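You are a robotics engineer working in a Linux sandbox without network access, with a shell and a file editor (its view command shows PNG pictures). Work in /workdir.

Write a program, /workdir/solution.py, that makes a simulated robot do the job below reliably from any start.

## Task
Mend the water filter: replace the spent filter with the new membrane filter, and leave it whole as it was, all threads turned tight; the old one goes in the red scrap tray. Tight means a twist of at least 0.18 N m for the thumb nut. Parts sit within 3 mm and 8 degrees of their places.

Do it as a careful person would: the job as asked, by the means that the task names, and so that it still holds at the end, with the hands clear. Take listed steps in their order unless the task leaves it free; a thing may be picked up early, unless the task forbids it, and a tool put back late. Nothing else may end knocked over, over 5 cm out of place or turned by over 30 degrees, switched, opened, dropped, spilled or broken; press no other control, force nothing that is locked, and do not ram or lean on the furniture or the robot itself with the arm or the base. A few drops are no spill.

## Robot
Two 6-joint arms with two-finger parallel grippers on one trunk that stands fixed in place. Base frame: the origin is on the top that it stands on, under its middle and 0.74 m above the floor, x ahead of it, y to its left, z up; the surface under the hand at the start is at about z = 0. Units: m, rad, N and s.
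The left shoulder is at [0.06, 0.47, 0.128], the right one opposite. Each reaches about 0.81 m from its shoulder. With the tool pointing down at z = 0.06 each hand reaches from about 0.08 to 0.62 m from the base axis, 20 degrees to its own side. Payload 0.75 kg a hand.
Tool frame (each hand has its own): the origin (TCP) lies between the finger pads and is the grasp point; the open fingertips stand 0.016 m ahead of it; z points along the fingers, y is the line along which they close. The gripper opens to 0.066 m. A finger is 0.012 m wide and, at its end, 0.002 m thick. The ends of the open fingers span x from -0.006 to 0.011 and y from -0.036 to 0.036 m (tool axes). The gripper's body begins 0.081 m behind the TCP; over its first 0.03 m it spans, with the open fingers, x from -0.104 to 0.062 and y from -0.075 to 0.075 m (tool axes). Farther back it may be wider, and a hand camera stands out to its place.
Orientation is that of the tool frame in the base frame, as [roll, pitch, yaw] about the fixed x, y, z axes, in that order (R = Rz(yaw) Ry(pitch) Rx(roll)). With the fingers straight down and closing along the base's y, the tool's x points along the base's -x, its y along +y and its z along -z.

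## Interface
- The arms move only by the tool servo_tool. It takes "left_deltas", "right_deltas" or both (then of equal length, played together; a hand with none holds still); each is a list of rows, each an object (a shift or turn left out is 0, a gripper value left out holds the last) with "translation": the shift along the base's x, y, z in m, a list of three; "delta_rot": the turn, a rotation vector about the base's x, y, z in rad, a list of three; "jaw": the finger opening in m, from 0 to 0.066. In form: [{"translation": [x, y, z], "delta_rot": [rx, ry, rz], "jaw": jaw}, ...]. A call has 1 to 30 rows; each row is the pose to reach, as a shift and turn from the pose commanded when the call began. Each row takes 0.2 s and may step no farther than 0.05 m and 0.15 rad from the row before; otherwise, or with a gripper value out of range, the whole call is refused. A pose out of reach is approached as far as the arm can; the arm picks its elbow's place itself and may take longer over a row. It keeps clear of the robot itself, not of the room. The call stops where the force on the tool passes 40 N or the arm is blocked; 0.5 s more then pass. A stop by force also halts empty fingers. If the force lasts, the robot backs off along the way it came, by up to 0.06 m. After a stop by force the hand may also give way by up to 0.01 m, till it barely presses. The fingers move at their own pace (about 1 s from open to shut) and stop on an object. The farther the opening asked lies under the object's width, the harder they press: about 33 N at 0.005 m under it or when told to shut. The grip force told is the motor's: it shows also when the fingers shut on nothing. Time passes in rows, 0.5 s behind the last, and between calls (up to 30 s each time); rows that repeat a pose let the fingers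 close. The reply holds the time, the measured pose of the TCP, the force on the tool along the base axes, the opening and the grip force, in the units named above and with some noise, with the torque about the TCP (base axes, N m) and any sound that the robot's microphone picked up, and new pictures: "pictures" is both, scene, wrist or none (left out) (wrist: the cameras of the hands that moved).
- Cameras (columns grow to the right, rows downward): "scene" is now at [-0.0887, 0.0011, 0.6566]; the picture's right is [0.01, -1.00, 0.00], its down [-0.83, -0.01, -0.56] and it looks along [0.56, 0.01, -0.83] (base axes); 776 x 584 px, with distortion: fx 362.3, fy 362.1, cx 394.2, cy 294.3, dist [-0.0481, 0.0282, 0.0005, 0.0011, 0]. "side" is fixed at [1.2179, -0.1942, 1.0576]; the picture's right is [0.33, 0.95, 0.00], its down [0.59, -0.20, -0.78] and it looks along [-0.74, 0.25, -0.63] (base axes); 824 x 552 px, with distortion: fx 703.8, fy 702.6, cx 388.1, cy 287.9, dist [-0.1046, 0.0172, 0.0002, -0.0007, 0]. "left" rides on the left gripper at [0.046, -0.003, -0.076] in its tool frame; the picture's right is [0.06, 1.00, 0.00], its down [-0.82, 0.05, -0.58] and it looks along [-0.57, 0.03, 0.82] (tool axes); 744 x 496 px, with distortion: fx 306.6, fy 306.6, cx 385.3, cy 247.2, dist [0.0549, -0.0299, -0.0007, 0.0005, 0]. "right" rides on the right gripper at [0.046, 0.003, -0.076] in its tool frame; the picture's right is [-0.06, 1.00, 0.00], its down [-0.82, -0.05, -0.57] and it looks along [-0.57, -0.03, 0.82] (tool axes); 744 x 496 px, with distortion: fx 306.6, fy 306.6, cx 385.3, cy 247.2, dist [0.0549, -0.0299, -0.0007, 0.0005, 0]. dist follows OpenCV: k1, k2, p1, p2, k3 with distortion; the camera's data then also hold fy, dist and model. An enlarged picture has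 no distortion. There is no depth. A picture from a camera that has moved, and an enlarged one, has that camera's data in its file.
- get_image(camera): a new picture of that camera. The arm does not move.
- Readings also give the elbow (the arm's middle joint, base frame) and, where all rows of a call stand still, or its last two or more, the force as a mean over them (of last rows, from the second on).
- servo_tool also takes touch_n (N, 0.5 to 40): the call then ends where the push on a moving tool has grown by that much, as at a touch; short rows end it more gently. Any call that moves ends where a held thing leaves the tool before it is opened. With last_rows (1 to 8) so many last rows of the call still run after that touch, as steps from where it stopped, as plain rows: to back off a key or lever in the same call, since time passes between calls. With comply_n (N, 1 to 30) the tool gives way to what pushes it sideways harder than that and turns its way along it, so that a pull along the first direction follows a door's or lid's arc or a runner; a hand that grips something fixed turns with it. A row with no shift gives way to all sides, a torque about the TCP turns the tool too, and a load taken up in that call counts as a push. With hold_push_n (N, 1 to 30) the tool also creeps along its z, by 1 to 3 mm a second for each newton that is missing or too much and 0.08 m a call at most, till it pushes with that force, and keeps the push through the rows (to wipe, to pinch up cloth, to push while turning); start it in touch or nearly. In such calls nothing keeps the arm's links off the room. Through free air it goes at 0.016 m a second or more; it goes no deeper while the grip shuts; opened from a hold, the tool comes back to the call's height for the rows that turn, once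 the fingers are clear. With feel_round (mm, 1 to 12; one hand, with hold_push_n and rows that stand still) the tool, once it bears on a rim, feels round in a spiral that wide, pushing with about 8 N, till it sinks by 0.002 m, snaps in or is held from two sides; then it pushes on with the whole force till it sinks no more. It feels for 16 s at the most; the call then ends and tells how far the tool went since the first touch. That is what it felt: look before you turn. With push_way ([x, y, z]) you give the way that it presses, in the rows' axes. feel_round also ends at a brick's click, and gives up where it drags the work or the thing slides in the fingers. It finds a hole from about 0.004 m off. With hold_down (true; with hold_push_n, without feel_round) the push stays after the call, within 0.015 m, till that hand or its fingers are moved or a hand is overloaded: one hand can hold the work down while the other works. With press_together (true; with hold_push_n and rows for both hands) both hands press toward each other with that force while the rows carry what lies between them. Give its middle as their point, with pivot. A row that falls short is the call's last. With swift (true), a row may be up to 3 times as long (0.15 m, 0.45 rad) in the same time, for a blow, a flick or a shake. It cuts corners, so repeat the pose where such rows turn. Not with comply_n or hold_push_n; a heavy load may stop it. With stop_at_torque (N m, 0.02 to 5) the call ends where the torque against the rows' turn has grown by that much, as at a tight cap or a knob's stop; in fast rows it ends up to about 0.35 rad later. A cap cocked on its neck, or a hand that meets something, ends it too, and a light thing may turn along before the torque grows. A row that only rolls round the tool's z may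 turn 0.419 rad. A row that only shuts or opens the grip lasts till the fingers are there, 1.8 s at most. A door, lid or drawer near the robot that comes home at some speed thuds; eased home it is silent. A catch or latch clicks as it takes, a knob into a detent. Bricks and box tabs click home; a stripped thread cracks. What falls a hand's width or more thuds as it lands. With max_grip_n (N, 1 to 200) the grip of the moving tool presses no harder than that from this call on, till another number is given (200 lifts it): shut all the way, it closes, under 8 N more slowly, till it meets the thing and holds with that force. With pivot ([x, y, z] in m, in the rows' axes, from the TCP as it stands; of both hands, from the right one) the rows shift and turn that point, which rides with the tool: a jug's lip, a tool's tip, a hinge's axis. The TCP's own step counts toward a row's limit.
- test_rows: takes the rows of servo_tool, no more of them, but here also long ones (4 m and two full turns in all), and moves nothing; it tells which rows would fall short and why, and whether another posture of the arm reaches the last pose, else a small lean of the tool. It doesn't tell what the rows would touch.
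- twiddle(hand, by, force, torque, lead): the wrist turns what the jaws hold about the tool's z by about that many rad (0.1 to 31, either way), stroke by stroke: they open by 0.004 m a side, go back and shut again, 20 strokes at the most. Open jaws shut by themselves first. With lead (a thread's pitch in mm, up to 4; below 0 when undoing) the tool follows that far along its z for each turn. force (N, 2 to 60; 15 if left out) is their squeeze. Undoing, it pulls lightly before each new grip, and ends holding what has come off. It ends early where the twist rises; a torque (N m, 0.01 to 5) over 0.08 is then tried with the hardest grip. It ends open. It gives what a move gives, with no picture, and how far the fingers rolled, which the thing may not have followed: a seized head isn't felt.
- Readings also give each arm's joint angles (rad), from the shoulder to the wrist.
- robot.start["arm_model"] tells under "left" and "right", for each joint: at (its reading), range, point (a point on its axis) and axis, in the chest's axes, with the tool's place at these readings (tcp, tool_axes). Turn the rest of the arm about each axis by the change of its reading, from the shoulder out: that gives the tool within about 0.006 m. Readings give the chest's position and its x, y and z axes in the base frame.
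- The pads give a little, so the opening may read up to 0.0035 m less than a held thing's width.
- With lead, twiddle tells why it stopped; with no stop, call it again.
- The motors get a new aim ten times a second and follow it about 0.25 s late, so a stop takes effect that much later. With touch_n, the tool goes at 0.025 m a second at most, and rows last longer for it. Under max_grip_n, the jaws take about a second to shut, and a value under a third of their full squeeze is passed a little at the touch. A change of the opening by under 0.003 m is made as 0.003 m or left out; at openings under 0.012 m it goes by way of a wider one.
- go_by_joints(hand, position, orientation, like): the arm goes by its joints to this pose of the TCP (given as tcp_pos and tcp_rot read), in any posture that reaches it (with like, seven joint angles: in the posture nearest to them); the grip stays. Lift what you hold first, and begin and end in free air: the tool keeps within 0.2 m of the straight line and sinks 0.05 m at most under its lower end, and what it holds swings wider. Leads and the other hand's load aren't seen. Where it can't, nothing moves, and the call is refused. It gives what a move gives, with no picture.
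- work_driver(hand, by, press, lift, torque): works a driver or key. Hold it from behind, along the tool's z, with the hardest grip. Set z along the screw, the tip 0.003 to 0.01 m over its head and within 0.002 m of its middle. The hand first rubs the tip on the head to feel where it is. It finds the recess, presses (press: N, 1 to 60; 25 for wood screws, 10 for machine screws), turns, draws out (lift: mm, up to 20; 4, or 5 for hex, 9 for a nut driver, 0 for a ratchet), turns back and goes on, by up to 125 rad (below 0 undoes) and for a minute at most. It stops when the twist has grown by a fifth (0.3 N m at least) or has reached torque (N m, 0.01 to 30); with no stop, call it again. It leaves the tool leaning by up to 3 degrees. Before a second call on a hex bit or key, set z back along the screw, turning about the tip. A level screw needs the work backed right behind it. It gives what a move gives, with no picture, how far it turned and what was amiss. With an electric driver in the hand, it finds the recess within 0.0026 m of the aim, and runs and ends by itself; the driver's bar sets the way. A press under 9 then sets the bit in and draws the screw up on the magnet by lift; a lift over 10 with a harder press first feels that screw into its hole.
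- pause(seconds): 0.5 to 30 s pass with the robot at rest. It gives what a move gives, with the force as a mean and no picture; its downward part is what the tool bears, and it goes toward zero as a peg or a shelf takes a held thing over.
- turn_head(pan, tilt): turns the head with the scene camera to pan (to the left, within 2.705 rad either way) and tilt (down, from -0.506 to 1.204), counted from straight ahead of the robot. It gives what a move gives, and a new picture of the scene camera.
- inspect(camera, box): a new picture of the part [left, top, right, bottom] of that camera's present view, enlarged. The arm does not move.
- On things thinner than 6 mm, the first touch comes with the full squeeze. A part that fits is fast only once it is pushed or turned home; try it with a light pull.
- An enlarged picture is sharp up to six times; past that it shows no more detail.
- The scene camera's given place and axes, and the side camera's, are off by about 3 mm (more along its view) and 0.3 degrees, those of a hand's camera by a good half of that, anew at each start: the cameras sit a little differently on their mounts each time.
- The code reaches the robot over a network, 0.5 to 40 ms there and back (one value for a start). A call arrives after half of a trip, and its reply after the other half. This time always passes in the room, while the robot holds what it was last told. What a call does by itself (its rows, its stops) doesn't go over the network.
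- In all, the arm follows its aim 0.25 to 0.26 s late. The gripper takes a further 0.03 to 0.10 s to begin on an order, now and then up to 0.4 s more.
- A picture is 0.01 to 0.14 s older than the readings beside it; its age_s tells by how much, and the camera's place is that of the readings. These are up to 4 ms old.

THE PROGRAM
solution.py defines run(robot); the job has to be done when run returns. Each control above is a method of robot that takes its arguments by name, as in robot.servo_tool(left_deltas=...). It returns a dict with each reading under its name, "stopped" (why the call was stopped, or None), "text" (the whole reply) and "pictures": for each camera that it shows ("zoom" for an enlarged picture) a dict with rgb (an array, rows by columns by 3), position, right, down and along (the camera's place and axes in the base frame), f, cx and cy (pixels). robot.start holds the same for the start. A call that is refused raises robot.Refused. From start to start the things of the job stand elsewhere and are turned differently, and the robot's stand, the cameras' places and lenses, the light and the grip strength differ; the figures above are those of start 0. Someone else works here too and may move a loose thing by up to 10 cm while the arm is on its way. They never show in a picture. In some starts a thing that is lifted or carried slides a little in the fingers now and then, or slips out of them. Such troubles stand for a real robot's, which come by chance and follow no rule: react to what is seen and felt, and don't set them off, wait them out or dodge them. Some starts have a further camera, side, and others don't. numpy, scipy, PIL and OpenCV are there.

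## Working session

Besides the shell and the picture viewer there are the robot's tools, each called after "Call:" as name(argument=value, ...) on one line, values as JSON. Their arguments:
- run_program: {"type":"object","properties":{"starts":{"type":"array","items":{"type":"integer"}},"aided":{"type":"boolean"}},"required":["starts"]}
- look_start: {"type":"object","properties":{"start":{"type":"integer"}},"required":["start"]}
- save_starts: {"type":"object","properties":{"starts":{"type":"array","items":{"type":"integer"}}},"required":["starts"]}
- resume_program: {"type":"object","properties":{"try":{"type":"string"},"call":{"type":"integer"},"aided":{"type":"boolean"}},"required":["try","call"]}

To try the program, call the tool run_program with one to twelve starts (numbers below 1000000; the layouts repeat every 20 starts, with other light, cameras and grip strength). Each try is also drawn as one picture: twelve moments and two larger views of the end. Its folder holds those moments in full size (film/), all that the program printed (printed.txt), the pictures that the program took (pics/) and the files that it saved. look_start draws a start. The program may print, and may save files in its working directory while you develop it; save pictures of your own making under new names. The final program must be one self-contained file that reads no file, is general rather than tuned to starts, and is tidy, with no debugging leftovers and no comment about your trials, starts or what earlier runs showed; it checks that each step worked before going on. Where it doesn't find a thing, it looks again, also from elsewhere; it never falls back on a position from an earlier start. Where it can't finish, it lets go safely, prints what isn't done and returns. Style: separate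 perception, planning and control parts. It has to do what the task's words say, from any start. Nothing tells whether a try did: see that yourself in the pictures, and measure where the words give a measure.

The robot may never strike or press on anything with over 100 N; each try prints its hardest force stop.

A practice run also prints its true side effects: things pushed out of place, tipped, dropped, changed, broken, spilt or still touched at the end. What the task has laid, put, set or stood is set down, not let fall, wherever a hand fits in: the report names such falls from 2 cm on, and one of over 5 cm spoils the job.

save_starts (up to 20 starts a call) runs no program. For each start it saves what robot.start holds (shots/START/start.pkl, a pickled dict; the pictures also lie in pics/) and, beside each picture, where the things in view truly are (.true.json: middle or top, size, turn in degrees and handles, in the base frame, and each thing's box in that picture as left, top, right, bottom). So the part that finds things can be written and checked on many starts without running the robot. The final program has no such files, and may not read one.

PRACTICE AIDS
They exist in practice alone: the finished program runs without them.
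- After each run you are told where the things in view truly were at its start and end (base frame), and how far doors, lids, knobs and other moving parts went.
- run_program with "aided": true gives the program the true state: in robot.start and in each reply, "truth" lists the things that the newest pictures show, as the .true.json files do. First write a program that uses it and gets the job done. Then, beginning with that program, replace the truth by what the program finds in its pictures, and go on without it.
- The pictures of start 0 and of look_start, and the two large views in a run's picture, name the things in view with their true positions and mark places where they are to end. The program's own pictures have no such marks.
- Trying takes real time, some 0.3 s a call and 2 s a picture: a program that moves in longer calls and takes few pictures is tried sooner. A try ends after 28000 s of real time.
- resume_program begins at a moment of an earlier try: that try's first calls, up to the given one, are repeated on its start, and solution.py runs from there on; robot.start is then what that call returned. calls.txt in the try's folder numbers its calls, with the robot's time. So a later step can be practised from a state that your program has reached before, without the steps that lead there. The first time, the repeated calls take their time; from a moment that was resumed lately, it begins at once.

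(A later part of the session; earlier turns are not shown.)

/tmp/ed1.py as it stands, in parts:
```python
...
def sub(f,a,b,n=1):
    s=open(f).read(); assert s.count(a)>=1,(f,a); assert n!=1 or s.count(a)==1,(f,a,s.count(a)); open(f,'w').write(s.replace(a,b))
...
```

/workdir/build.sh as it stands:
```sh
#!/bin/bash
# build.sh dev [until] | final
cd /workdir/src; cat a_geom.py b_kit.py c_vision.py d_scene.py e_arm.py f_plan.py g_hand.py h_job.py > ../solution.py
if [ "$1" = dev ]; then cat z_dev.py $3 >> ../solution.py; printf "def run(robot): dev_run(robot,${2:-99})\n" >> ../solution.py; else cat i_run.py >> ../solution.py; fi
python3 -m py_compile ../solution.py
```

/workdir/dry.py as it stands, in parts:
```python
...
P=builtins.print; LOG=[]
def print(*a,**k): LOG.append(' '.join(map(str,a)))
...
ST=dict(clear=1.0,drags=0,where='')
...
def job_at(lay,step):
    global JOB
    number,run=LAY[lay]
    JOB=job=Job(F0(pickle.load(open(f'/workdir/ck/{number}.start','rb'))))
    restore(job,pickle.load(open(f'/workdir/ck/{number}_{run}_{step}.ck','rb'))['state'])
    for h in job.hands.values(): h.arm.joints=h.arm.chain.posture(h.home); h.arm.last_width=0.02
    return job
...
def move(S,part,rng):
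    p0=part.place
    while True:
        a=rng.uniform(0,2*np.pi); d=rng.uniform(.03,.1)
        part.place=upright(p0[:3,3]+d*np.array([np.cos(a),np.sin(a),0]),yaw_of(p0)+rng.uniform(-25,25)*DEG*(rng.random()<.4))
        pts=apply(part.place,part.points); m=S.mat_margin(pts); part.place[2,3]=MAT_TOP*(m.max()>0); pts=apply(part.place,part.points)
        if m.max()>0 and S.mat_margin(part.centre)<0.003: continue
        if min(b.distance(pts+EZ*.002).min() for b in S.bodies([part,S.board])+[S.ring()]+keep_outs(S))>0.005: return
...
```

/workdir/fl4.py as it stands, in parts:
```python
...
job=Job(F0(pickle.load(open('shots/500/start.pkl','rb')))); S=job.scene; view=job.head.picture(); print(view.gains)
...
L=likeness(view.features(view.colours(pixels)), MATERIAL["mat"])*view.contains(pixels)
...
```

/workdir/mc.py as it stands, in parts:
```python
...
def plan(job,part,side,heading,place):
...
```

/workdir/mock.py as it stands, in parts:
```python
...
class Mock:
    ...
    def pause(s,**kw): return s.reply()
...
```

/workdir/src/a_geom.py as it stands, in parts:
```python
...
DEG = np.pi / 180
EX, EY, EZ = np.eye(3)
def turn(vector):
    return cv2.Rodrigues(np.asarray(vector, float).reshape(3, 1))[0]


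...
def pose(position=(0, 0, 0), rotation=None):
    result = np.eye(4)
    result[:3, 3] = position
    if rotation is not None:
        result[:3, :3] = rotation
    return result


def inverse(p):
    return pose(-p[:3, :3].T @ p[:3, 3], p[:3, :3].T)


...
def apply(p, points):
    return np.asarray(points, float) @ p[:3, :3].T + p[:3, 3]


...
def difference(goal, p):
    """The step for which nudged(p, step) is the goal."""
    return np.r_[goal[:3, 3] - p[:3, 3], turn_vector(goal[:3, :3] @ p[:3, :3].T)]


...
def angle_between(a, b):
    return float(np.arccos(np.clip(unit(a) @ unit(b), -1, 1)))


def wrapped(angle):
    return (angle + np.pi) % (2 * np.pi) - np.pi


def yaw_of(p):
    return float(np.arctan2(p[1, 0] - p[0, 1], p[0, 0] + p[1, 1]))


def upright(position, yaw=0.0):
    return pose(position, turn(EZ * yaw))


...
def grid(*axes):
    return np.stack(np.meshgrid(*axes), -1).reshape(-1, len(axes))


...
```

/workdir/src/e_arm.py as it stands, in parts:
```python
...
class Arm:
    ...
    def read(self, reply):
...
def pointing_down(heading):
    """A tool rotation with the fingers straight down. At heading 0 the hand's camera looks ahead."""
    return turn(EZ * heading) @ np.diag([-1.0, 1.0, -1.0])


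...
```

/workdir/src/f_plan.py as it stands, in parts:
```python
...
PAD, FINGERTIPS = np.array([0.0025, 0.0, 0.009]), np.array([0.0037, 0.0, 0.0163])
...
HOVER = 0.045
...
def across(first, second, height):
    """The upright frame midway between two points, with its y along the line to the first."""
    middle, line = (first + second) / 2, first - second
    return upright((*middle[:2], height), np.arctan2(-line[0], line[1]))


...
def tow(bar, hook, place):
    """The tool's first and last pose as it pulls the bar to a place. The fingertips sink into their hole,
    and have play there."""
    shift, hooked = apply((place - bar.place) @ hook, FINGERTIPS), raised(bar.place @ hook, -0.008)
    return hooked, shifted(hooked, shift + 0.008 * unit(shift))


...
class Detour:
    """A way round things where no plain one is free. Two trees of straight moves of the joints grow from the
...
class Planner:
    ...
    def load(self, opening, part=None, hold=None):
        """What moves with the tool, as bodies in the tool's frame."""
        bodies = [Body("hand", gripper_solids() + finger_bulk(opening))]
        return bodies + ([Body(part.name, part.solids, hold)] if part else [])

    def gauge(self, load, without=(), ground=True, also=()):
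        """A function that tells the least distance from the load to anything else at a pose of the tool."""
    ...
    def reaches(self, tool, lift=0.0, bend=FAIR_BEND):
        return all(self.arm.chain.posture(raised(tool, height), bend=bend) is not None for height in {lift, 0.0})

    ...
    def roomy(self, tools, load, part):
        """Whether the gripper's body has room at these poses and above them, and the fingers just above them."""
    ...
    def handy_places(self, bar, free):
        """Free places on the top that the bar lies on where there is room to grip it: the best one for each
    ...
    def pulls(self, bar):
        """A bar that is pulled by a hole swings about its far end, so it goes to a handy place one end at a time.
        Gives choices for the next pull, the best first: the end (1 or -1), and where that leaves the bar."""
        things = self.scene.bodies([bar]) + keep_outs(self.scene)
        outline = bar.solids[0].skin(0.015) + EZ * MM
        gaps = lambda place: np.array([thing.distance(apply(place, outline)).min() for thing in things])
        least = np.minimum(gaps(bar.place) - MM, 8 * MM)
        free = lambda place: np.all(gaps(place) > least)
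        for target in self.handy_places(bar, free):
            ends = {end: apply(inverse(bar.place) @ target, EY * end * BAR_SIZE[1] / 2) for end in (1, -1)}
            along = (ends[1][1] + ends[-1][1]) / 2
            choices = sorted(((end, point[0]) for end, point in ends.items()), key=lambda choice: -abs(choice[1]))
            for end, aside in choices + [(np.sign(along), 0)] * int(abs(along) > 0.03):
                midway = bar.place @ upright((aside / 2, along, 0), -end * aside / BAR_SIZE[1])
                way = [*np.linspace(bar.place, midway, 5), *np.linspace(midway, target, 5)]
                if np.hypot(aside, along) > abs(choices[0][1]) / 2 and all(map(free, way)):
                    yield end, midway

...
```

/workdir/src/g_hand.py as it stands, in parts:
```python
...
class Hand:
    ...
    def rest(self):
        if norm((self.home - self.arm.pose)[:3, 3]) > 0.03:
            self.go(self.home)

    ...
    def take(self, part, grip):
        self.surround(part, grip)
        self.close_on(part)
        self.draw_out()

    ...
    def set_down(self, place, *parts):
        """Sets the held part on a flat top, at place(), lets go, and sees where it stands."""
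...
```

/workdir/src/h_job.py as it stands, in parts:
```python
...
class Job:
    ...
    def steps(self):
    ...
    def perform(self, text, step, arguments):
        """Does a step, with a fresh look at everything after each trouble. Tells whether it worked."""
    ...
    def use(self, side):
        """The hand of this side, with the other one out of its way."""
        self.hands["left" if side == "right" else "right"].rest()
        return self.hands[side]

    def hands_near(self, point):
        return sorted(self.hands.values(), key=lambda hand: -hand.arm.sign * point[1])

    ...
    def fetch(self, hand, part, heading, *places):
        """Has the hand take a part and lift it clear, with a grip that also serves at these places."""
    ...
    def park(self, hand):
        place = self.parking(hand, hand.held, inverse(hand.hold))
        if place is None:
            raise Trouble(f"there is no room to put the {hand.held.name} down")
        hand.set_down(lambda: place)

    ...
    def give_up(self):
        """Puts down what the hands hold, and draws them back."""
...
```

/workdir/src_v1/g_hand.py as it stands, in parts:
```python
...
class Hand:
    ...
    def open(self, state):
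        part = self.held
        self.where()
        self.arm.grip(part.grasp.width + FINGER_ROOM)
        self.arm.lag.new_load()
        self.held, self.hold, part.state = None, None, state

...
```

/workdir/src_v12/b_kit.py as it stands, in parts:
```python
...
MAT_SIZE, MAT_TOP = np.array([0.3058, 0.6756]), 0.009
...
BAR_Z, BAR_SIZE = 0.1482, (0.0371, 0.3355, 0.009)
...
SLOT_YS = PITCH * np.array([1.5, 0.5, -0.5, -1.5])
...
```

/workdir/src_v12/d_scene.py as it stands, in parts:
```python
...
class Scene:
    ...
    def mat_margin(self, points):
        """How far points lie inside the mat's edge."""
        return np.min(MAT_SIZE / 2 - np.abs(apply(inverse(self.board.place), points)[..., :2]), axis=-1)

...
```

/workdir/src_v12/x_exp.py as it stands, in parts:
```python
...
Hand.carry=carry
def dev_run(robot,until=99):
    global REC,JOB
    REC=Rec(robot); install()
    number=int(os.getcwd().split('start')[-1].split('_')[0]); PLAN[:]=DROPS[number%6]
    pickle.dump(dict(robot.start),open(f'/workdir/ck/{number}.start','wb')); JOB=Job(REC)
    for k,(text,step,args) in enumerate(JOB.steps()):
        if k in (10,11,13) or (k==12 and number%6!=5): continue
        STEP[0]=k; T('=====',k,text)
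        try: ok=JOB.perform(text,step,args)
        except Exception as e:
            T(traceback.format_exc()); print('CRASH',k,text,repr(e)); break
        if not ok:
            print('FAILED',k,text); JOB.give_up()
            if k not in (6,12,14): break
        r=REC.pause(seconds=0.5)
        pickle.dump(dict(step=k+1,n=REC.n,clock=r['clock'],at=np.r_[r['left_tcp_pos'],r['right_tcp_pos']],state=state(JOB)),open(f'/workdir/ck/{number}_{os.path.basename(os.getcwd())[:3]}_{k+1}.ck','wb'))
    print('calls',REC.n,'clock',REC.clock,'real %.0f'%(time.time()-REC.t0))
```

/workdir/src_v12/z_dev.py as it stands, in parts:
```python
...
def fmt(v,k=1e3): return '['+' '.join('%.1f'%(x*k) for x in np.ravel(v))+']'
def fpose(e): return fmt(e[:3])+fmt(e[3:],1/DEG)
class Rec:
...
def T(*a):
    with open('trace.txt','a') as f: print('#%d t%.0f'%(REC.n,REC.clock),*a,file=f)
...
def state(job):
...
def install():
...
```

```bash
cd /workdir && export OMP_NUM_THREADS=1; cat > t90.py <<'E'
import sys; A=sys.argv[1:]
exec(open('/workdir/dry.py').read().split("if __name__")[0])
np.set_printoptions(precision=3,suppress=True,linewidth=200)
for a in A:
    lay,seed=a.split(','); job=job_at(lay,9); S=job.scene; bar=S.bar; p0=bar.place
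    move(S,bar,np.random.default_rng([int(seed),9,ord(lay)]))
    P(a,'now',bar.place[:3,3]); pl=job.hands['right'].planner
    P([(fmt(p[:2,3]),round(yaw_of(p)/DEG)) for p in pl.handy_places(bar,lambda p:True)])
    t0=time.time(); L=list(pl.pulls(bar)); P(time.time()-t0,[(e,fmt((m-bar.place)[:2,3]),round(yaw_of(m)/DEG)) for e,m in L])
    e,m=L[0]; g=pl.gauge([pl.gripper]); around=np.arange(0,360,45)*DEG; res=[]
    for y, heading, way, lean in grid(SLOT_YS, around, around, np.arange(0, 40, 5) * DEG):
        hook = pose((0, y, BAR_SIZE[2]), turn(lean * turn(EZ * way)[:, 0]) @ pointing_down(heading)) @ pose(-FINGERTIPS)
        f,l=tow(bar,hook,m); c=min(g(f),g(l))
        if c>0.003: res.append((round(min(map(g,np.linspace(f,l,12)))*1e3,1),round(y,3),round(heading/DEG),round(way/DEG),round(lean/DEG),[h.planner.reaches(f,HOVER) and h.planner.reaches(l,HOVER) for h in job.hands.values()],pl.roomy([f,l],pl.load(0),bar)))
    P(*sorted(res,reverse=True)[:8],sep='\n')
E
python3 t90.py B,3 B,12
```

```text
B,3 now [ 0.176 -0.117  0.009]
[('[143.7 -136.7]', 0), ('[143.7 -156.7]', 0), ('[147.7 -116.7]', 0), ('[147.7 -96.7]', 0), ('[143.7 -176.7]', 0), ('[147.7 -76.7]', 0), ('[143.7 -196.7]', 0), ('[147.7 -56.7]', 0), ('[143.7 -216.7]', 0), ('[147.7 -36.7]', 0), ('[155.7 -236.7]', 0), ('[159.7 -256.7]', 0), ('[147.7 -16.7]', 0), ('[159.7 -276.7]', 0), ('[147.7 3.3]', 0), ('[179.7 -296.7]', 0), ('[147.7 23.3]', 0), ('[147.7 43.3]', 0), ('[147.7 63.3]', 0)]
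2.8637213706970215 [(np.float64(1.0), '[0.5 79.8]', 0), (np.float64(1.0), '[0.7 99.8]', 0), (1, '[-13.6 119.9]', 5), (np.float64(1.0), '[0.8 119.8]', 0), (-1, '[5.4 -180.0]', 2), (np.float64(1.0), '[0.9 139.8]', 0)]
(np.float64(24.1), np.float64(-0.094), 270, 270, 20, [False, False], np.False_)
(np.float64(24.0), np.float64(-0.094), 270, 270, 25, [False, False], np.False_)
(np.float64(22.5), np.float64(-0.094), 270, 270, 30, [False, False], np.False_)
(np.float64(22.2), np.float64(-0.094), 225, 270, 25, [False, True], np.True_)
(np.float64(18.1), np.float64(-0.094), 225, 270, 20, [False, True], np.True_)
(np.float64(16.8), np.float64(-0.094), 270, 270, 15, [False, False], np.True_)
(np.float64(16.1), np.float64(-0.094), 180, 315, 25, [False, True], np.False_)
(np.float64(14.8), np.float64(-0.094), 315, 270, 35, [False, True], np.False_)
B,12 now [ 0.181 -0.096  0.009]
[('[144.8 -136.0]', 0), ('[140.8 -156.0]', 0), ('[148.8 -96.0]', 0), ('[148.8 -76.0]', 0), ('[148.8 -116.0]', 0), ('[148.8 -56.0]', 0), ('[144.8 -176.0]', 0), ('[148.8 -36.0]', 0), ('[140.8 -196.0]', 0), ('[148.8 -16.0]', 0), ('[140.8 -216.0]', 0), ('[148.8 4.0]', 0), ('[144.8 -236.0]', 0), ('[160.8 -256.0]', 0), ('[148.8 24.0]', 0), ('[148.8 44.0]', 0), ('[160.8 -276.0]', 0), ('[148.8 64.0]', 0), ('[144.8 84.0]', 0)]
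2.6503984928131104 [(1, '[-15.8 59.9]', 5), (np.float64(1.0), '[0.4 59.8]', 0), (1, '[-15.7 79.9]', 5), (np.float64(1.0), '[0.5 79.8]', 0), (1, '[-15.7 99.9]', 5), (np.float64(1.0), '[0.7 99.8]', 0), (1, '[-15.6 119.9]', 5), (np.float64(1.0), '[0.8 119.8]', 0)]
(np.float64(23.0), np.float64(-0.094), 270, 270, 25, [False, False], np.True_)
(np.float64(21.5), np.float64(-0.094), 270, 270, 20, [False, False], np.True_)
(np.float64(20.9), np.float64(-0.094), 270, 270, 30, [False, False], np.True_)
(np.float64(20.5), np.float64(-0.094), 225, 270, 25, [False, True], np.False_)
(np.float64(18.9), np.float64(-0.094), 180, 315, 25, [False, True], np.True_)
(np.float64(17.5), np.float64(-0.094), 225, 270, 20, [False, True], np.True_)
(np.float64(17.4), np.float64(-0.094), 135, 315, 25, [False, True], np.True_)
(np.float64(16.6), np.float64(-0.094), 270, 315, 20, [False, False], np.True_)
```

```bash
cd /workdir/src && python3 - <<'E'
exec(open('/tmp/ed1.py').read())
sub('f_plan.py','[(np.sign(along), 0)] * int(abs(along) > 0.03)','[(end, 0) for end in ends if abs(along) > 0.03]')
E
cd ..; export OMP_NUM_THREADS=1 VERB=1; (python3 dry2.py B,9,3 B,9,12 > /tmp/d0.txt 2>&1; VERB=0 timeout 450 python3 dry.py 9 25 40 B > /tmp/d1.txt 2>&1 & VERB=0 timeout 570 python3 dry.py 9 30 40 ACb > /tmp/d2.txt 2>&1; wait); cut -c1-230 /tmp/d0.txt /tmp/d1.txt /tmp/d2.txt
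```

```text
Still running in the background as job /tmp/bash_jobs.1000/7930415f4e92 (pid 6280).
```

```bash
cat /tmp/bash_jobs.1000/7930415f4e92/stdout /tmp/bash_jobs.1000/7930415f4e92/stderr
```

```text
B,9,3
   (True, '[-90.4 -113.1] -0', 37.211291900999996)  r(y-94,[6.7 72.1],lean15) r(y-94,[-30.1 -0.7],lean15) l(y94,[-27.1 -0.1],lean25) detour(54,1s,lean 25<25>0) []
B,9,12
   (True, '[-85.3 -92.5] -0', 39.29923549499999)  r(y-94,[0.4 62.9],lean15) r(y-94,[-22.8 5.2],lean15) l(y94,[-28.8 16.1],lean30) []
    B 9 44 ok [-91.6 -56.1] -0 drags 2  detour(61,1s,lean 25<25>0) clear 10 0 []
    B 9 46 ok [-140.5 70.9] -0 drags 0  detour(29,1s,lean 15<15>15) detour(69,2s,lean 15<15>0) clear 9 0 []
    B 9 53 ok [-95.4 -4.4] -1 drags 1  detour(55,1s,lean 0<25>25) clear 9 0 []
    B 9 55 ok [-100.1 9.9] -0 drags 1  detour(53,1s,lean 0<20>20) clear 7 0 []
    B 9 57 ok [-138.8 27.9] -0 drags 1  detour(60,1s,lean 0<10>10) clear 9 0 []
    B 9 58 ok [-148.5 7.0] -1 drags 3  detour(60,1s,lean 0<15>15) clear 9 0 []
    A 9 69 ok [-199.3 1.0] -0 drags 1  detour(55,1s,lean 0<5>5) clear 11 0 []
9 A {'ok': 13, 'dragged': 17} time 11 max 36 least clear 7
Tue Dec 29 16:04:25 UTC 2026
```

```bash
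cd /workdir/src && cat > y_bar.py <<'E'
# rounds: (place to set it down or None, place to shove it to), in the rack's frame; then the left link's place
CASES={153:([(None,(-0.080,-0.03)),(None,(-0.152,0.0))],(-0.192,0.150)),
       171:([(None,(-0.088,-0.09)),(None,(-0.095,0.03))],(-0.261,0.152)),
       173:([(None,(-0.150,-0.03)),(None,(-0.077,0.0))],(-0.284,0.173)),
       160:([(None,(-0.075,-0.09)),((-0.205,-0.11),(-0.205,0.0))],(-0.20,0.13)),
       164:([(None,(-0.078,-0.06)),(None,(-0.085,0.01))],(-0.246,0.199)),
       179:([((-0.200,-0.12),(-0.205,-0.03)),(None,(-0.080,0.0))],(-0.25,0.15))}
_drag=Hand.drag; _search=Job.search; WANT=[]
def drag(h,bar,hook,place):
    T('DRAG',h.side,'hole %.0f lean %.0f'%(apply(hook,FINGERTIPS)[1]*1e3,angle_between(-hook[:3,2],EZ)/DEG),'from',fmt(bar.place[:3,3]),'plan',fpose(difference(place,bar.place)))
    WANT[:]=[bar.place,place]; _drag(h,bar,hook,place)
def search(j,part):
    _search(j,part)
    if part is j.scene.bar and WANT:
        d=difference(part.place,WANT[0]); d[5]=wrapped(2*d[5])/2; T('DRAG got',fpose(d)); WANT.clear()
Hand.drag=drag; Job.search=search
_between=Detour.between
def between(d,a,b):
    r=_between(d,a,b); T('DETOUR',r and len(r)); return r
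Detour.between=between
def shove(job,x,y):
    S=job.scene; bar=S.bar; L=BAR_SIZE[1]
    for k in range(3):
        target=S.rack.place@pose((x,y,bar.place[2,3])); target=target@upright((0,0,0),np.pi*(abs(wrapped(yaw_of(target)-yaw_of(bar.place)))>2))
        ends={e:apply(inverse(bar.place)@target,EY*e*L/2) for e in (1,-1)}; along=(ends[1][1]+ends[-1][1])/2
        done=False
        for end in sorted(ends,key=lambda e:-abs(ends[e][0])):
            aside=ends[end][0]
            if np.hypot(aside,along)<0.01 or done: continue
            midway=bar.place@upright((aside/2,along,0),-end*aside/L)
            for hand in job.hands_near(bar.centre):
                hook=hand.planner.hook(bar,end,midway)
                if hook is not None:
                    job.use(hand.side).drag(bar,hook,midway); hand.rest(); job.search(bar); done=True; break
        if not done: break
def put(job,side,part,heading,xy):
    S=job.scene; hand=job.use(side); place=S.rack.place@pose((*xy,0)); place[2,3]=MAT_TOP*(S.mat_margin(place[:3,3])>0)
    grip=hand.planner.grip(part,[part.place,place],heading)
    if hand.held is not part: hand.take(part,grip)
    hand.set_down(lambda:place); hand.rest()
def dev_run(robot,until=99):
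    global REC,JOB
    REC=Rec(robot); install()
    number=int(os.getcwd().split('start')[-1].split('_')[0]); rounds,link=CASES[number]
    pickle.dump(dict(robot.start),open(f'/workdir/ck/{number}.start','wb')); JOB=J=Job(REC); S=J.scene; steps=J.steps(); plan=steps[:6]
    seat=lambda:across(S.studs['left'].place[:3,3],S.studs['right'].place[:3,3],BAR_Z)
    def again():
        hand=J.use('right'); J.fetch(hand,S.bar,np.pi/2,seat()); J.park(hand)
    for k,(down,to) in enumerate(rounds):
        if down: plan.append(('TEST put the bar',put,(J,'right',S.bar,np.pi/2,down)))
        plan+=[('TEST shove the bar',shove,(J,*to)),('fetch and park the bar',again,()) if k==0 else steps[9]]
    plan+=[('TEST put the link',put,(J,'left',S.links['left'],-np.pi/2,link)),steps[14],steps[16]]
    for k,(text,step,args) in enumerate(plan):
        T('=====',k,text)
        try: ok=J.perform(text,step,args)
        except Exception as e:
            T(traceback.format_exc()); print('CRASH',k,text,repr(e)); break
        if not ok:
            print('FAILED',k,text); J.give_up()
            if 'TEST' not in text: break
        r=REC.pause(seconds=0.5)
        pickle.dump(dict(step=k+1,n=REC.n,clock=r['clock'],at=np.r_[r['left_tcp_pos'],r['right_tcp_pos']],state=state(JOB)),open(f'/workdir/ck/{number}_{os.path.basename(os.getcwd())[:3]}_{k+1}.ck','wb'))
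    print('calls',REC.n,'clock',REC.clock,'real %.0f'%(time.time()-REC.t0))
E
cd .. && ./build.sh dev 99 y_bar.py && cat > t91.py <<'E'
import sys
exec(open('/workdir/dry.py').read().split("if __name__")[0])
src=open('/workdir/src/y_bar.py').read(); exec(src[:src.index('_drag=')]); exec(src[src.index('def shove'):src.index('def dev_run')])
for n in map(int,sys.argv[1:]):
    lay={13:'B',11:'b',4:'C',0:'A',19:'a'}[n%20]; J=job_at(lay,9); S=J.scene; rounds,link=CASES[n]; LOG.clear()
    seat=lambda:across(S.studs['left'].place[:3,3],S.studs['right'].place[:3,3],BAR_Z)
    def again():
        hand=J.use('right'); J.fetch(hand,S.bar,np.pi/2,seat()); J.park(hand)
    for k,(down,to) in enumerate(rounds):
        if down: P(J.perform('put',put,(J,'right',S.bar,np.pi/2,down)))
        ST['where']=''; J.perform('shove',shove,(J,*to)); P(n,to,fmt((S.bar.centre-S.rack.place[:3,3])[:2]),round(yaw_of(S.bar.place)/DEG),ST['where']); ST['where']=''
        P('    ',J.perform(*(('again',again,()) if k==0 else J.steps()[9])),ST['where'])
    ST['where']=''; P('    link',J.perform('put',put,(J,'left',S.links['left'],-np.pi/2,link)),J.perform(*J.steps()[14]),ST['where'],set(LOG))
E
export OMP_NUM_THREADS=1 VERB=1; (python3 t91.py 153 171 164 > /tmp/d1.txt 2>&1 & python3 t91.py 173 160 179 > /tmp/d2.txt 2>&1; wait); cut -c1-250 /tmp/d1.txt /tmp/d2.txt
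```

```text
153 (-0.08, -0.03) [-99.0 -27.0] 7  r(y-94,[31.8 -0.1],lean15)
     True  r(y-94,[-35.7 22.0],lean10)
153 (-0.152, 0.0) [-152.8 1.1] -1  r(y-94,[-27.8 32.5],lean0) l(y94,[-25.3 -0.8],lean5)
     True  r(y-94,[24.3 20.1],lean5) l(y-94,[14.0 19.9],lean0)
    link True True  detour(68,1s,lean 5<5>5) set()
171 (-0.088, -0.09) [-104.3 -90.6] 4  r(y-94,[21.9 -48.9],lean0)
     True  r(y32,[-1.6 44.7],lean5) r(y-94,[-26.5 -5.9],lean5)
171 (-0.095, 0.03) [-91.4 26.7] -2  detour(74,1s,lean 0<31>25) r(y-94,[18.0 61.0],lean25) detour(62,1s,lean 25<25>0) l(y94,[26.0 -3.8],lean15)
     True  l(y94,[-16.1 -58.5],lean20) r(y-94,[-18.6 -4.8],lean5)
    link True True  detour(45,1s,lean 10<10>10) set()
164 (-0.078, -0.06) [-76.9 -63.3] 0  r(y32,[25.6 -31.9],lean10) r(y-94,[34.1 -0.1],lean20)
     True  r(y32,[-26.5 -0.2],lean25) r(y-94,[-16.5 -16.3],lean5)
164 (-0.085, 0.01) [-84.6 6.4] -1  r(y-32,[18.0 42.7],lean10) detour(47,1s,lean 0<25>25) l(y94,[31.2 -5.0],lean25)
     True  r(y32,[-23.8 -4.2],lean15) r(y94,[-15.5 1.1],lean0)
    link True True  detour(76,1s,lean 10<10>10) set()
173 (-0.15, -0.03) [-152.0 -26.4] -1  l(y94,[-23.1 -0.9],lean25) r(y-94,[-27.8 0.1],lean0)
     True  l(y94,[23.5 21.5],lean10) r(y-94,[9.8 -19.5],lean0)
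173 (-0.077, 0.0) [-77.2 0.4] -1  detour(73,4s,lean 0<22>20) r(y-32,[22.4 29.6],lean20) l(y94,[36.5 1.1],lean30)
     True  l(y94,[-35.5 -1.7],lean25) r(y94,[-16.5 4.2],lean0)
    link True True  detour(48,1s,lean 0<0>0) set()
160 (-0.075, -0.09) [-72.3 -93.2] 2  r(y-94,[27.9 -62.8],lean5) detour(47,0s,lean 0<25>25) r(y32,[24.4 5.4],lean25) detour(67,1s,lean 25<25>0) r(y-94,[15.3 -3.4],lean10)
     True  r(y-94,[-34.9 63.3],lean15) r(y32,[-30.1 -25.2],lean20)
True
160 (-0.205, 0.0) [-204.8 -3.2] 0  r(y-94,[0.6 106.3],lean0)
     True  r(y32,[4.6 117.2],lean20) detour(45,1s,lean 20<20>20)
    link True True  set()
True
179 (-0.205, -0.03) [-202.1 -29.6] -1  r(y-94,[-3.5 90.1],lean0)
     True  r(y94,[13.8 -117.4],lean15)
179 (-0.08, 0.0) [-81.0 -2.8] 1  r(y32,[21.0 32.1],lean10) detour(57,1s,lean 0<35>35) l(y-94,[32.2 -5.6],lean35) detour(57,1s,lean 35<35>0)
     True  r(y-32,[-25.8 -43.0],lean25) r(y-94,[-21.7 0.5],lean0)
    link True True  set()
```

Call:
run_program(starts=[153,171,173,160,164,179], aided=true)

```text
start 153: the program ran to its end; ended at 689 s after 358 calls; force stops 1, the hardest at 40 N; side effects: none; picture: runs/032_start153/film.png
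truly, at the start (base frame, m): sediment filter middle [0.27, 0.09, 0.098], turned -90.0 degrees; carbon filter middle [0.27, 0.027, 0.098], turned -90.0 degrees; new membrane filter middle [0.26, -0.265, 0.084], turned -90.0 degrees; polishing filter middle [0.27, -0.099, 0.098], turned -90.0 degrees; clamp bar middle [0.27, -0.005, 0.153], turned -90.0 degrees; thumb nut middle [0.27, 0.145, 0.166], turned -90.0 degrees; pipe link middle [0.27, 0.058, 0.175], turned -90.0 degrees; thumb nut middle [0.27, -0.155, 0.166], turned -90.0 degrees; pipe link middle [0.27, -0.068, 0.175], turned -90.0 degrees; spent filter middle [0.27, -0.036, 0.098], turned -90.0 degrees; filter scrap top [0.26, 0.263, 0.013], turned -90.0 degrees; filter rack middle [0.27, -0.005, 0.093], turned -90.0 degrees; blue kit board middle [0.26, -0.005, 0.012], turned -90.0 degrees; red scrap tray middle [0.26, 0.263, 0.027], turned -90.0 degrees; filter leaflet middle [0.525, 0.335, 0.133], turned -87.0 degrees
truly, at the end (base frame, m): sediment filter middle [0.27, 0.09, 0.098], turned -90.0 degrees; carbon filter middle [0.27, 0.027, 0.098], turned -90.0 degrees; new membrane filter middle [0.26, -0.265, 0.084], turned -90.0 degrees; polishing filter middle [0.27, -0.099, 0.098], turned -90.0 degrees; clamp bar middle [0.122, -0.004, 0.014], turned -88.0 degrees; thumb nut middle [0.298, 0.408, 0.009], turned -43.0 degrees; pipe link middle [0.1, 0.185, 0.023], turned -120.0 degrees; thumb nut middle [0.297, -0.417, 0.009], turned -153.0 degrees; pipe link middle [0.141, -0.277, 0.026], turned -90.0 degrees; spent filter middle [0.27, -0.036, 0.098], turned -90.0 degrees; filter scrap top [0.26, 0.263, 0.013], turned -90.0 degrees; red scrap tray middle [0.26, 0.263, 0.027], turned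 -90.0 degrees; filter leaflet middle [0.525, 0.335, 0.133], turned -87.0 degrees
While trying to TEST shove the bar: the right arm was stopped in row 7 (right hand): the force on the tool passed its limit at 40 N (the readings are from after the stop); the commanded pose is now the measured one.
While trying to TEST shove the bar: the clamp bar is not seen in its place.
While trying to put the clamp bar back: the clamp bar can be neither gripped nor dragged.
While trying to put the clamp bar back: the clamp bar can be neither gripped nor dragged.
While trying to put the clamp bar back: the clamp bar can be neither gripped nor dragged.
While trying to put the clamp bar back: the clamp bar can be neither gripped nor dragged.
While trying to put the clamp bar back: the clamp bar can be neither gripped nor dragged.
While trying to put the clamp bar back: the clamp bar can be neither gripped nor dragged.
FAILED 9 put the clamp bar back
calls 358 clock 664.9 real 3278

start 171: the program ran to its end; ended at 874 s after 474 calls; force stops 1, the hardest at 40 N; side effects: none; picture: runs/032_start171/film.png
truly, at the start (base frame, m): sediment filter middle [0.27, 0.09, 0.098], turned -90.0 degrees; carbon filter middle [0.27, 0.027, 0.098], turned -90.0 degrees; new membrane filter middle [0.301, -0.22, 0.084], turned -17.0 degrees; polishing filter middle [0.27, -0.099, 0.098], turned -90.0 degrees; clamp bar middle [0.27, -0.005, 0.153], turned -90.0 degrees; thumb nut middle [0.27, 0.145, 0.166], turned -90.0 degrees; pipe link middle [0.27, 0.058, 0.175], turned -90.0 degrees; thumb nut middle [0.27, -0.155, 0.166], turned -90.0 degrees; pipe link middle [0.27, -0.068, 0.175], turned -90.0 degrees; spent filter middle [0.27, -0.036, 0.098],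 turned -90.0 degrees; filter scrap top [0.26, 0.263, 0.013], turned -90.0 degrees; filter rack middle [0.27, -0.005, 0.093], turned -90.0 degrees; red scrap tray middle [0.26, 0.263, 0.027], turned -90.0 degrees; blue kit board middle [0.26, -0.005, 0.012], turned -90.0 degrees; filter leaflet middle [0.521, 0.328, 0.133], turned -90.0 degrees
truly, at the end (base frame, m): sediment filter middle [0.27, 0.09, 0.098], turned -90.0 degrees; carbon filter middle [0.27, 0.027, 0.098], turned -90.0 degrees; new membrane filter middle [0.301, -0.22, 0.084], turned -17.0 degrees; polishing filter middle [0.27, -0.099, 0.098], turned -90.0 degrees; clamp bar middle [0.269, -0.004, 0.153], turned -90.0 degrees; thumb nut middle [0.295, 0.406, 0.009], turned -43.0 degrees; pipe link middle [0.27, 0.058, 0.175], turned -90.0 degrees; thumb nut middle [0.297, -0.417, 0.009], turned -161.0 degrees; pipe link middle [0.139, -0.28, 0.026], turned -89.0 degrees; spent filter middle [0.27, -0.036, 0.098], turned -90.0 degrees; filter scrap top [0.26, 0.263, 0.013], turned -90.0 degrees; red scrap tray middle [0.26, 0.263, 0.027], turned -90.0 degrees; filter leaflet middle [0.521, 0.328, 0.133], turned -90.0 degrees
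While trying to TEST shove the bar: the right arm was stopped in row 10 (right hand): the force on the tool passed its limit at 40 N (the readings are from after the stop); the commanded pose is now the measured one.
calls 474 clock 873.5 real 4043

start 173: the program ran to its end; ended at 887 s after 489 calls; force stops 0; side effects: none; picture: runs/032_start173/film.png
truly, at the start (base frame, m): sediment filter middle [0.27, 0.09, 0.098], turned -90.0 degrees; carbon filter middle [0.27, 0.027, 0.098], turned -90.0 degrees; new membrane filter middle [0.26, -0.265, 0.084], turned -90.0 degrees; polishing filter middle [0.27, -0.099, 0.098], turned -90.0 degrees; clamp bar middle [0.27, -0.005, 0.153], turned -90.0 degrees; thumb nut middle [0.27, 0.145, 0.166], turned -90.0 degrees; pipe link middle [0.27, 0.058, 0.175], turned -90.0 degrees; thumb nut middle [0.27, -0.155, 0.166], turned -90.0 degrees; pipe link middle [0.27, -0.068, 0.175], turned -90.0 degrees; spent filter middle [0.27, -0.036, 0.098], turned -90.0 degrees; filter scrap top [0.26, 0.263, 0.013], turned -90.0 degrees; filter rack middle [0.27, -0.005, 0.093], turned -90.0 degrees; blue kit board middle [0.26, -0.005, 0.012], turned -90.0 degrees; red scrap tray middle [0.26, 0.263, 0.027], turned -90.0 degrees; filter leaflet middle [0.525, 0.335, 0.133], turned -87.0 degrees
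truly, at the end (base frame, m): sediment filter middle [0.271, 0.089, 0.098], turned -90.0 degrees; carbon filter middle [0.271, 0.026, 0.098], turned -90.0 degrees; new membrane filter middle [0.26, -0.265, 0.084], turned -90.0 degrees; polishing filter middle [0.271, -0.1, 0.098], turned -90.0 degrees; clamp bar middle [0.272, -0.004, 0.153], turned -90.0 degrees; thumb nut middle [0.297, 0.406, 0.009], turned -43.0 degrees; pipe link middle [0.271, 0.058, 0.175], turned -90.0 degrees; thumb nut middle [0.296, -0.417, 0.009], turned -161.0 degrees; pipe link middle [0.14, -0.276, 0.026], turned -90.0 degrees; spent filter middle [0.271, -0.037, 0.098], turned -90.0 degrees; filter scrap top [0.26, 0.263, 0.013], turned -90.0 degrees; red scrap tray middle [0.26, 0.263, 0.027], turned -90.0 degrees; filter leaflet middle [0.525, 0.335, 0.133], turned -87.0 degrees
calls 489 clock 886.6 real 4089

start 160: the program ran to its end; ended at 962 s after 561 calls; force stops 0; side effects: none; picture: runs/032_start160/film.png
truly, at the start (base frame, m): sediment filter middle [0.32, 0.09, 0.098], turned -90.0 degrees; carbon filter middle [0.32, 0.027, 0.098], turned -90.0 degrees; new membrane filter middle [0.31, -0.265, 0.084], turned -90.0 degrees; polishing filter middle [0.32, -0.099, 0.098], turned -90.0 degrees; clamp bar middle [0.32, -0.005, 0.153], turned -90.0 degrees; thumb nut middle [0.32, 0.145, 0.166], turned -90.0 degrees; pipe link middle [0.32, 0.058, 0.175], turned -90.0 degrees; thumb nut middle [0.32, -0.155, 0.166], turned -90.0 degrees; pipe link middle [0.32, -0.068, 0.175], turned -90.0 degrees; spent filter middle [0.32, -0.036, 0.098], turned -90.0 degrees; filter scrap top [0.31, 0.263, 0.013], turned -90.0 degrees; filter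 rack middle [0.32, -0.005, 0.093], turned -90.0 degrees; red scrap tray middle [0.31, 0.263, 0.027], turned -90.0 degrees; blue kit board middle [0.31, -0.005, 0.012], turned -90.0 degrees; filter leaflet middle [0.583, 0.344, 0.133], turned -91.0 degrees
truly, at the end (base frame, m): sediment filter middle [0.32, 0.09, 0.098], turned -90.0 degrees; carbon filter middle [0.32, 0.027, 0.098], turned -90.0 degrees; new membrane filter middle [0.31, -0.265, 0.084], turned -90.0 degrees; polishing filter middle [0.32, -0.099, 0.098], turned -90.0 degrees; clamp bar middle [0.32, -0.005, 0.153], turned -90.0 degrees; thumb nut middle [0.349, 0.406, 0.009], turned -45.0 degrees; pipe link middle [0.32, 0.058, 0.175], turned -90.0 degrees; thumb nut middle [0.348, -0.414, 0.009], turned -149.0 degrees; pipe link middle [0.188, -0.304, 0.026], turned -99.0 degrees; spent filter middle [0.32, -0.036, 0.098], turned -90.0 degrees; filter scrap top [0.31, 0.263, 0.013], turned -90.0 degrees; red scrap tray middle [0.31, 0.263, 0.027], turned -90.0 degrees; filter leaflet middle [0.583, 0.344, 0.133], turned -91.0 degrees
While trying to put the clamp bar back: the right arm was stopped in row 8 (right hand): the held thing left the tool; the commanded pose is now the measured one.
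calls 561 clock 962.3 real 4407

start 164: the program ran to its end; ended at 923 s after 503 calls; force stops 0; side effects: none; picture: runs/032_start164/film.png
truly, at the start (base frame, m): sediment filter middle [0.32, 0.04, 0.098], turned -90.0 degrees; carbon filter middle [0.32, -0.023, 0.098], turned -90.0 degrees; new membrane filter middle [0.31, -0.315, 0.084], turned -90.0 degrees; polishing filter middle [0.32, -0.149, 0.098], turned -90.0 degrees; clamp bar middle [0.32, -0.055, 0.153], turned -90.0 degrees; thumb nut middle [0.32, 0.095, 0.166], turned -90.0 degrees; pipe link middle [0.32, 0.008, 0.175], turned -90.0 degrees; thumb nut middle [0.32, -0.205, 0.166], turned -90.0 degrees; pipe link middle [0.32, -0.118, 0.175], turned -90.0 degrees; spent filter middle [0.32, -0.086, 0.098], turned -90.0 degrees; filter scrap top [0.31, 0.213, 0.013], turned -90.0 degrees; filter rack middle [0.32, -0.055, 0.093], turned -90.0 degrees; blue kit board middle [0.31, -0.055, 0.012], turned -90.0 degrees; filter leaflet middle [0.575, 0.299, 0.133], turned -88.0 degrees; red scrap tray middle [0.31, 0.213, 0.027], turned -90.0 degrees
truly, at the end (base frame, m): sediment filter middle [0.321, 0.039, 0.098], turned -90.0 degrees; carbon filter middle [0.32, -0.024, 0.098], turned -90.0 degrees; new membrane filter middle [0.31, -0.315, 0.084], turned -90.0 degrees; polishing filter middle [0.32, -0.15, 0.098], turned -90.0 degrees; clamp bar middle [0.321, -0.056, 0.153], turned -90.0 degrees; thumb nut middle [0.347, 0.355, 0.009], turned -45.0 degrees; pipe link middle [0.321, 0.008, 0.175], turned -90.0 degrees; thumb nut middle [0.348, -0.464, 0.009], turned -135.0 degrees; pipe link middle [0.108, -0.278, 0.017], turned -90.0 degrees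; spent filter middle [0.32, -0.087, 0.098], turned -90.0 degrees; filter scrap top [0.31, 0.213, 0.013], turned -90.0 degrees; red scrap tray middle [0.31, 0.213, 0.027], turned -90.0 degrees; filter leaflet middle [0.575, 0.299, 0.133], turned -88.0 degrees; filter rack middle [0.32, -0.055, 0.093], turned -90.0 degrees; blue kit board middle [0.31, -0.055, 0.012], turned -90.0 degrees
calls 503 clock 922.9 real 4146

start 179: the program ran to its end; ended at 639 s after 394 calls; force stops 7, the hardest at 49 N; side effects: none; picture: runs/032_start179/film.png
truly, at the start (base frame, m): sediment filter middle [0.32, 0.09, 0.098], turned -90.0 degrees; carbon filter middle [0.32, 0.027, 0.098], turned -90.0 degrees; new membrane filter middle [0.359, -0.285, 0.084], turned 151.0 degrees; polishing filter middle [0.32, -0.099, 0.098], turned -90.0 degrees; clamp bar middle [0.32, -0.005, 0.153], turned -90.0 degrees; thumb nut middle [0.32, 0.145, 0.166], turned -90.0 degrees; pipe link middle [0.32, 0.058, 0.175], turned -90.0 degrees; thumb nut middle [0.32, -0.155, 0.166], turned -90.0 degrees; pipe link middle [0.32, -0.068, 0.175], turned -90.0 degrees; spent filter middle [0.32, -0.036, 0.098], turned -90.0 degrees; filter scrap top [0.31, 0.263, 0.013], turned -90.0 degrees; filter rack middle [0.32, -0.005, 0.093], turned -90.0 degrees; blue kit board middle [0.31, -0.005, 0.012], turned -90.0 degrees; red scrap tray middle [0.31, 0.263, 0.027], turned -90.0 degrees
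truly, at the end (base frame, m): sediment filter middle [0.32, 0.09, 0.098], turned -90.0 degrees; carbon filter middle [0.32, 0.027, 0.098], turned -90.0 degrees; new membrane filter middle [0.359, -0.285, 0.084], turned 151.0 degrees; polishing filter middle [0.32, -0.099, 0.098], turned -90.0 degrees; clamp bar middle [0.132, -0.155, 0.005], turned -90.0 degrees; thumb nut middle [0.349, 0.406, 0.009], turned -43.0 degrees; pipe link middle [0.169, 0.188, 0.026], turned -90.0 degrees; thumb nut middle [0.348, -0.414, 0.009], turned -149.0 degrees; pipe link middle [0.19, -0.275, 0.026], turned -90.0 degrees; spent filter middle [0.32, -0.036, 0.098], turned -90.0 degrees; filter scrap top [0.31, 0.263, 0.013], turned -90.0 degrees; red scrap tray middle [0.31, 0.263, 0.027], turned -90.0 degrees; filter leaflet middle [0.585, 0.339, 0.133], turned -90.0 degrees
While trying to TEST shove the bar: the right arm was stopped in row 7 (right hand): the force on the tool passed its limit at 40 N (the readings are from after the stop); the commanded pose is now the measured one.
While trying to fetch and park the bar: the right arm was stopped in row 2 (right hand): the force on the tool passed its limit at 43 N (the readings are from after the stop); the commanded pose is now the measured one.
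While trying to fetch and park the bar: the right arm was stopped in row 2 (right hand): the force on the tool passed its limit at 49 N (the readings are from after the stop); the commanded pose is now the measured one.
While trying to fetch and park the bar: the right arm was stopped in row 4 (right hand): the force on the tool passed its limit at 45 N (the readings are from after the stop); the commanded pose is now the measured one.
While trying to fetch and park the bar: the right arm was stopped in row 4 (right hand): the force on the tool passed its limit at 46 N (the readings are from after the stop); the commanded pose is now the measured one.
While trying to fetch and park the bar: the right arm was stopped in row 4 (right hand): the force on the tool passed its limit at 46 N (the readings are from after the stop); the commanded pose is now the measured one.
While trying to fetch and park the bar: the right arm was stopped in row 4 (right hand): the force on the tool passed its limit at 47 N (the readings are from after the stop); the commanded pose is now the measured one.
FAILED 8 fetch and park the bar
calls 394 clock 638.7 real 3158
```

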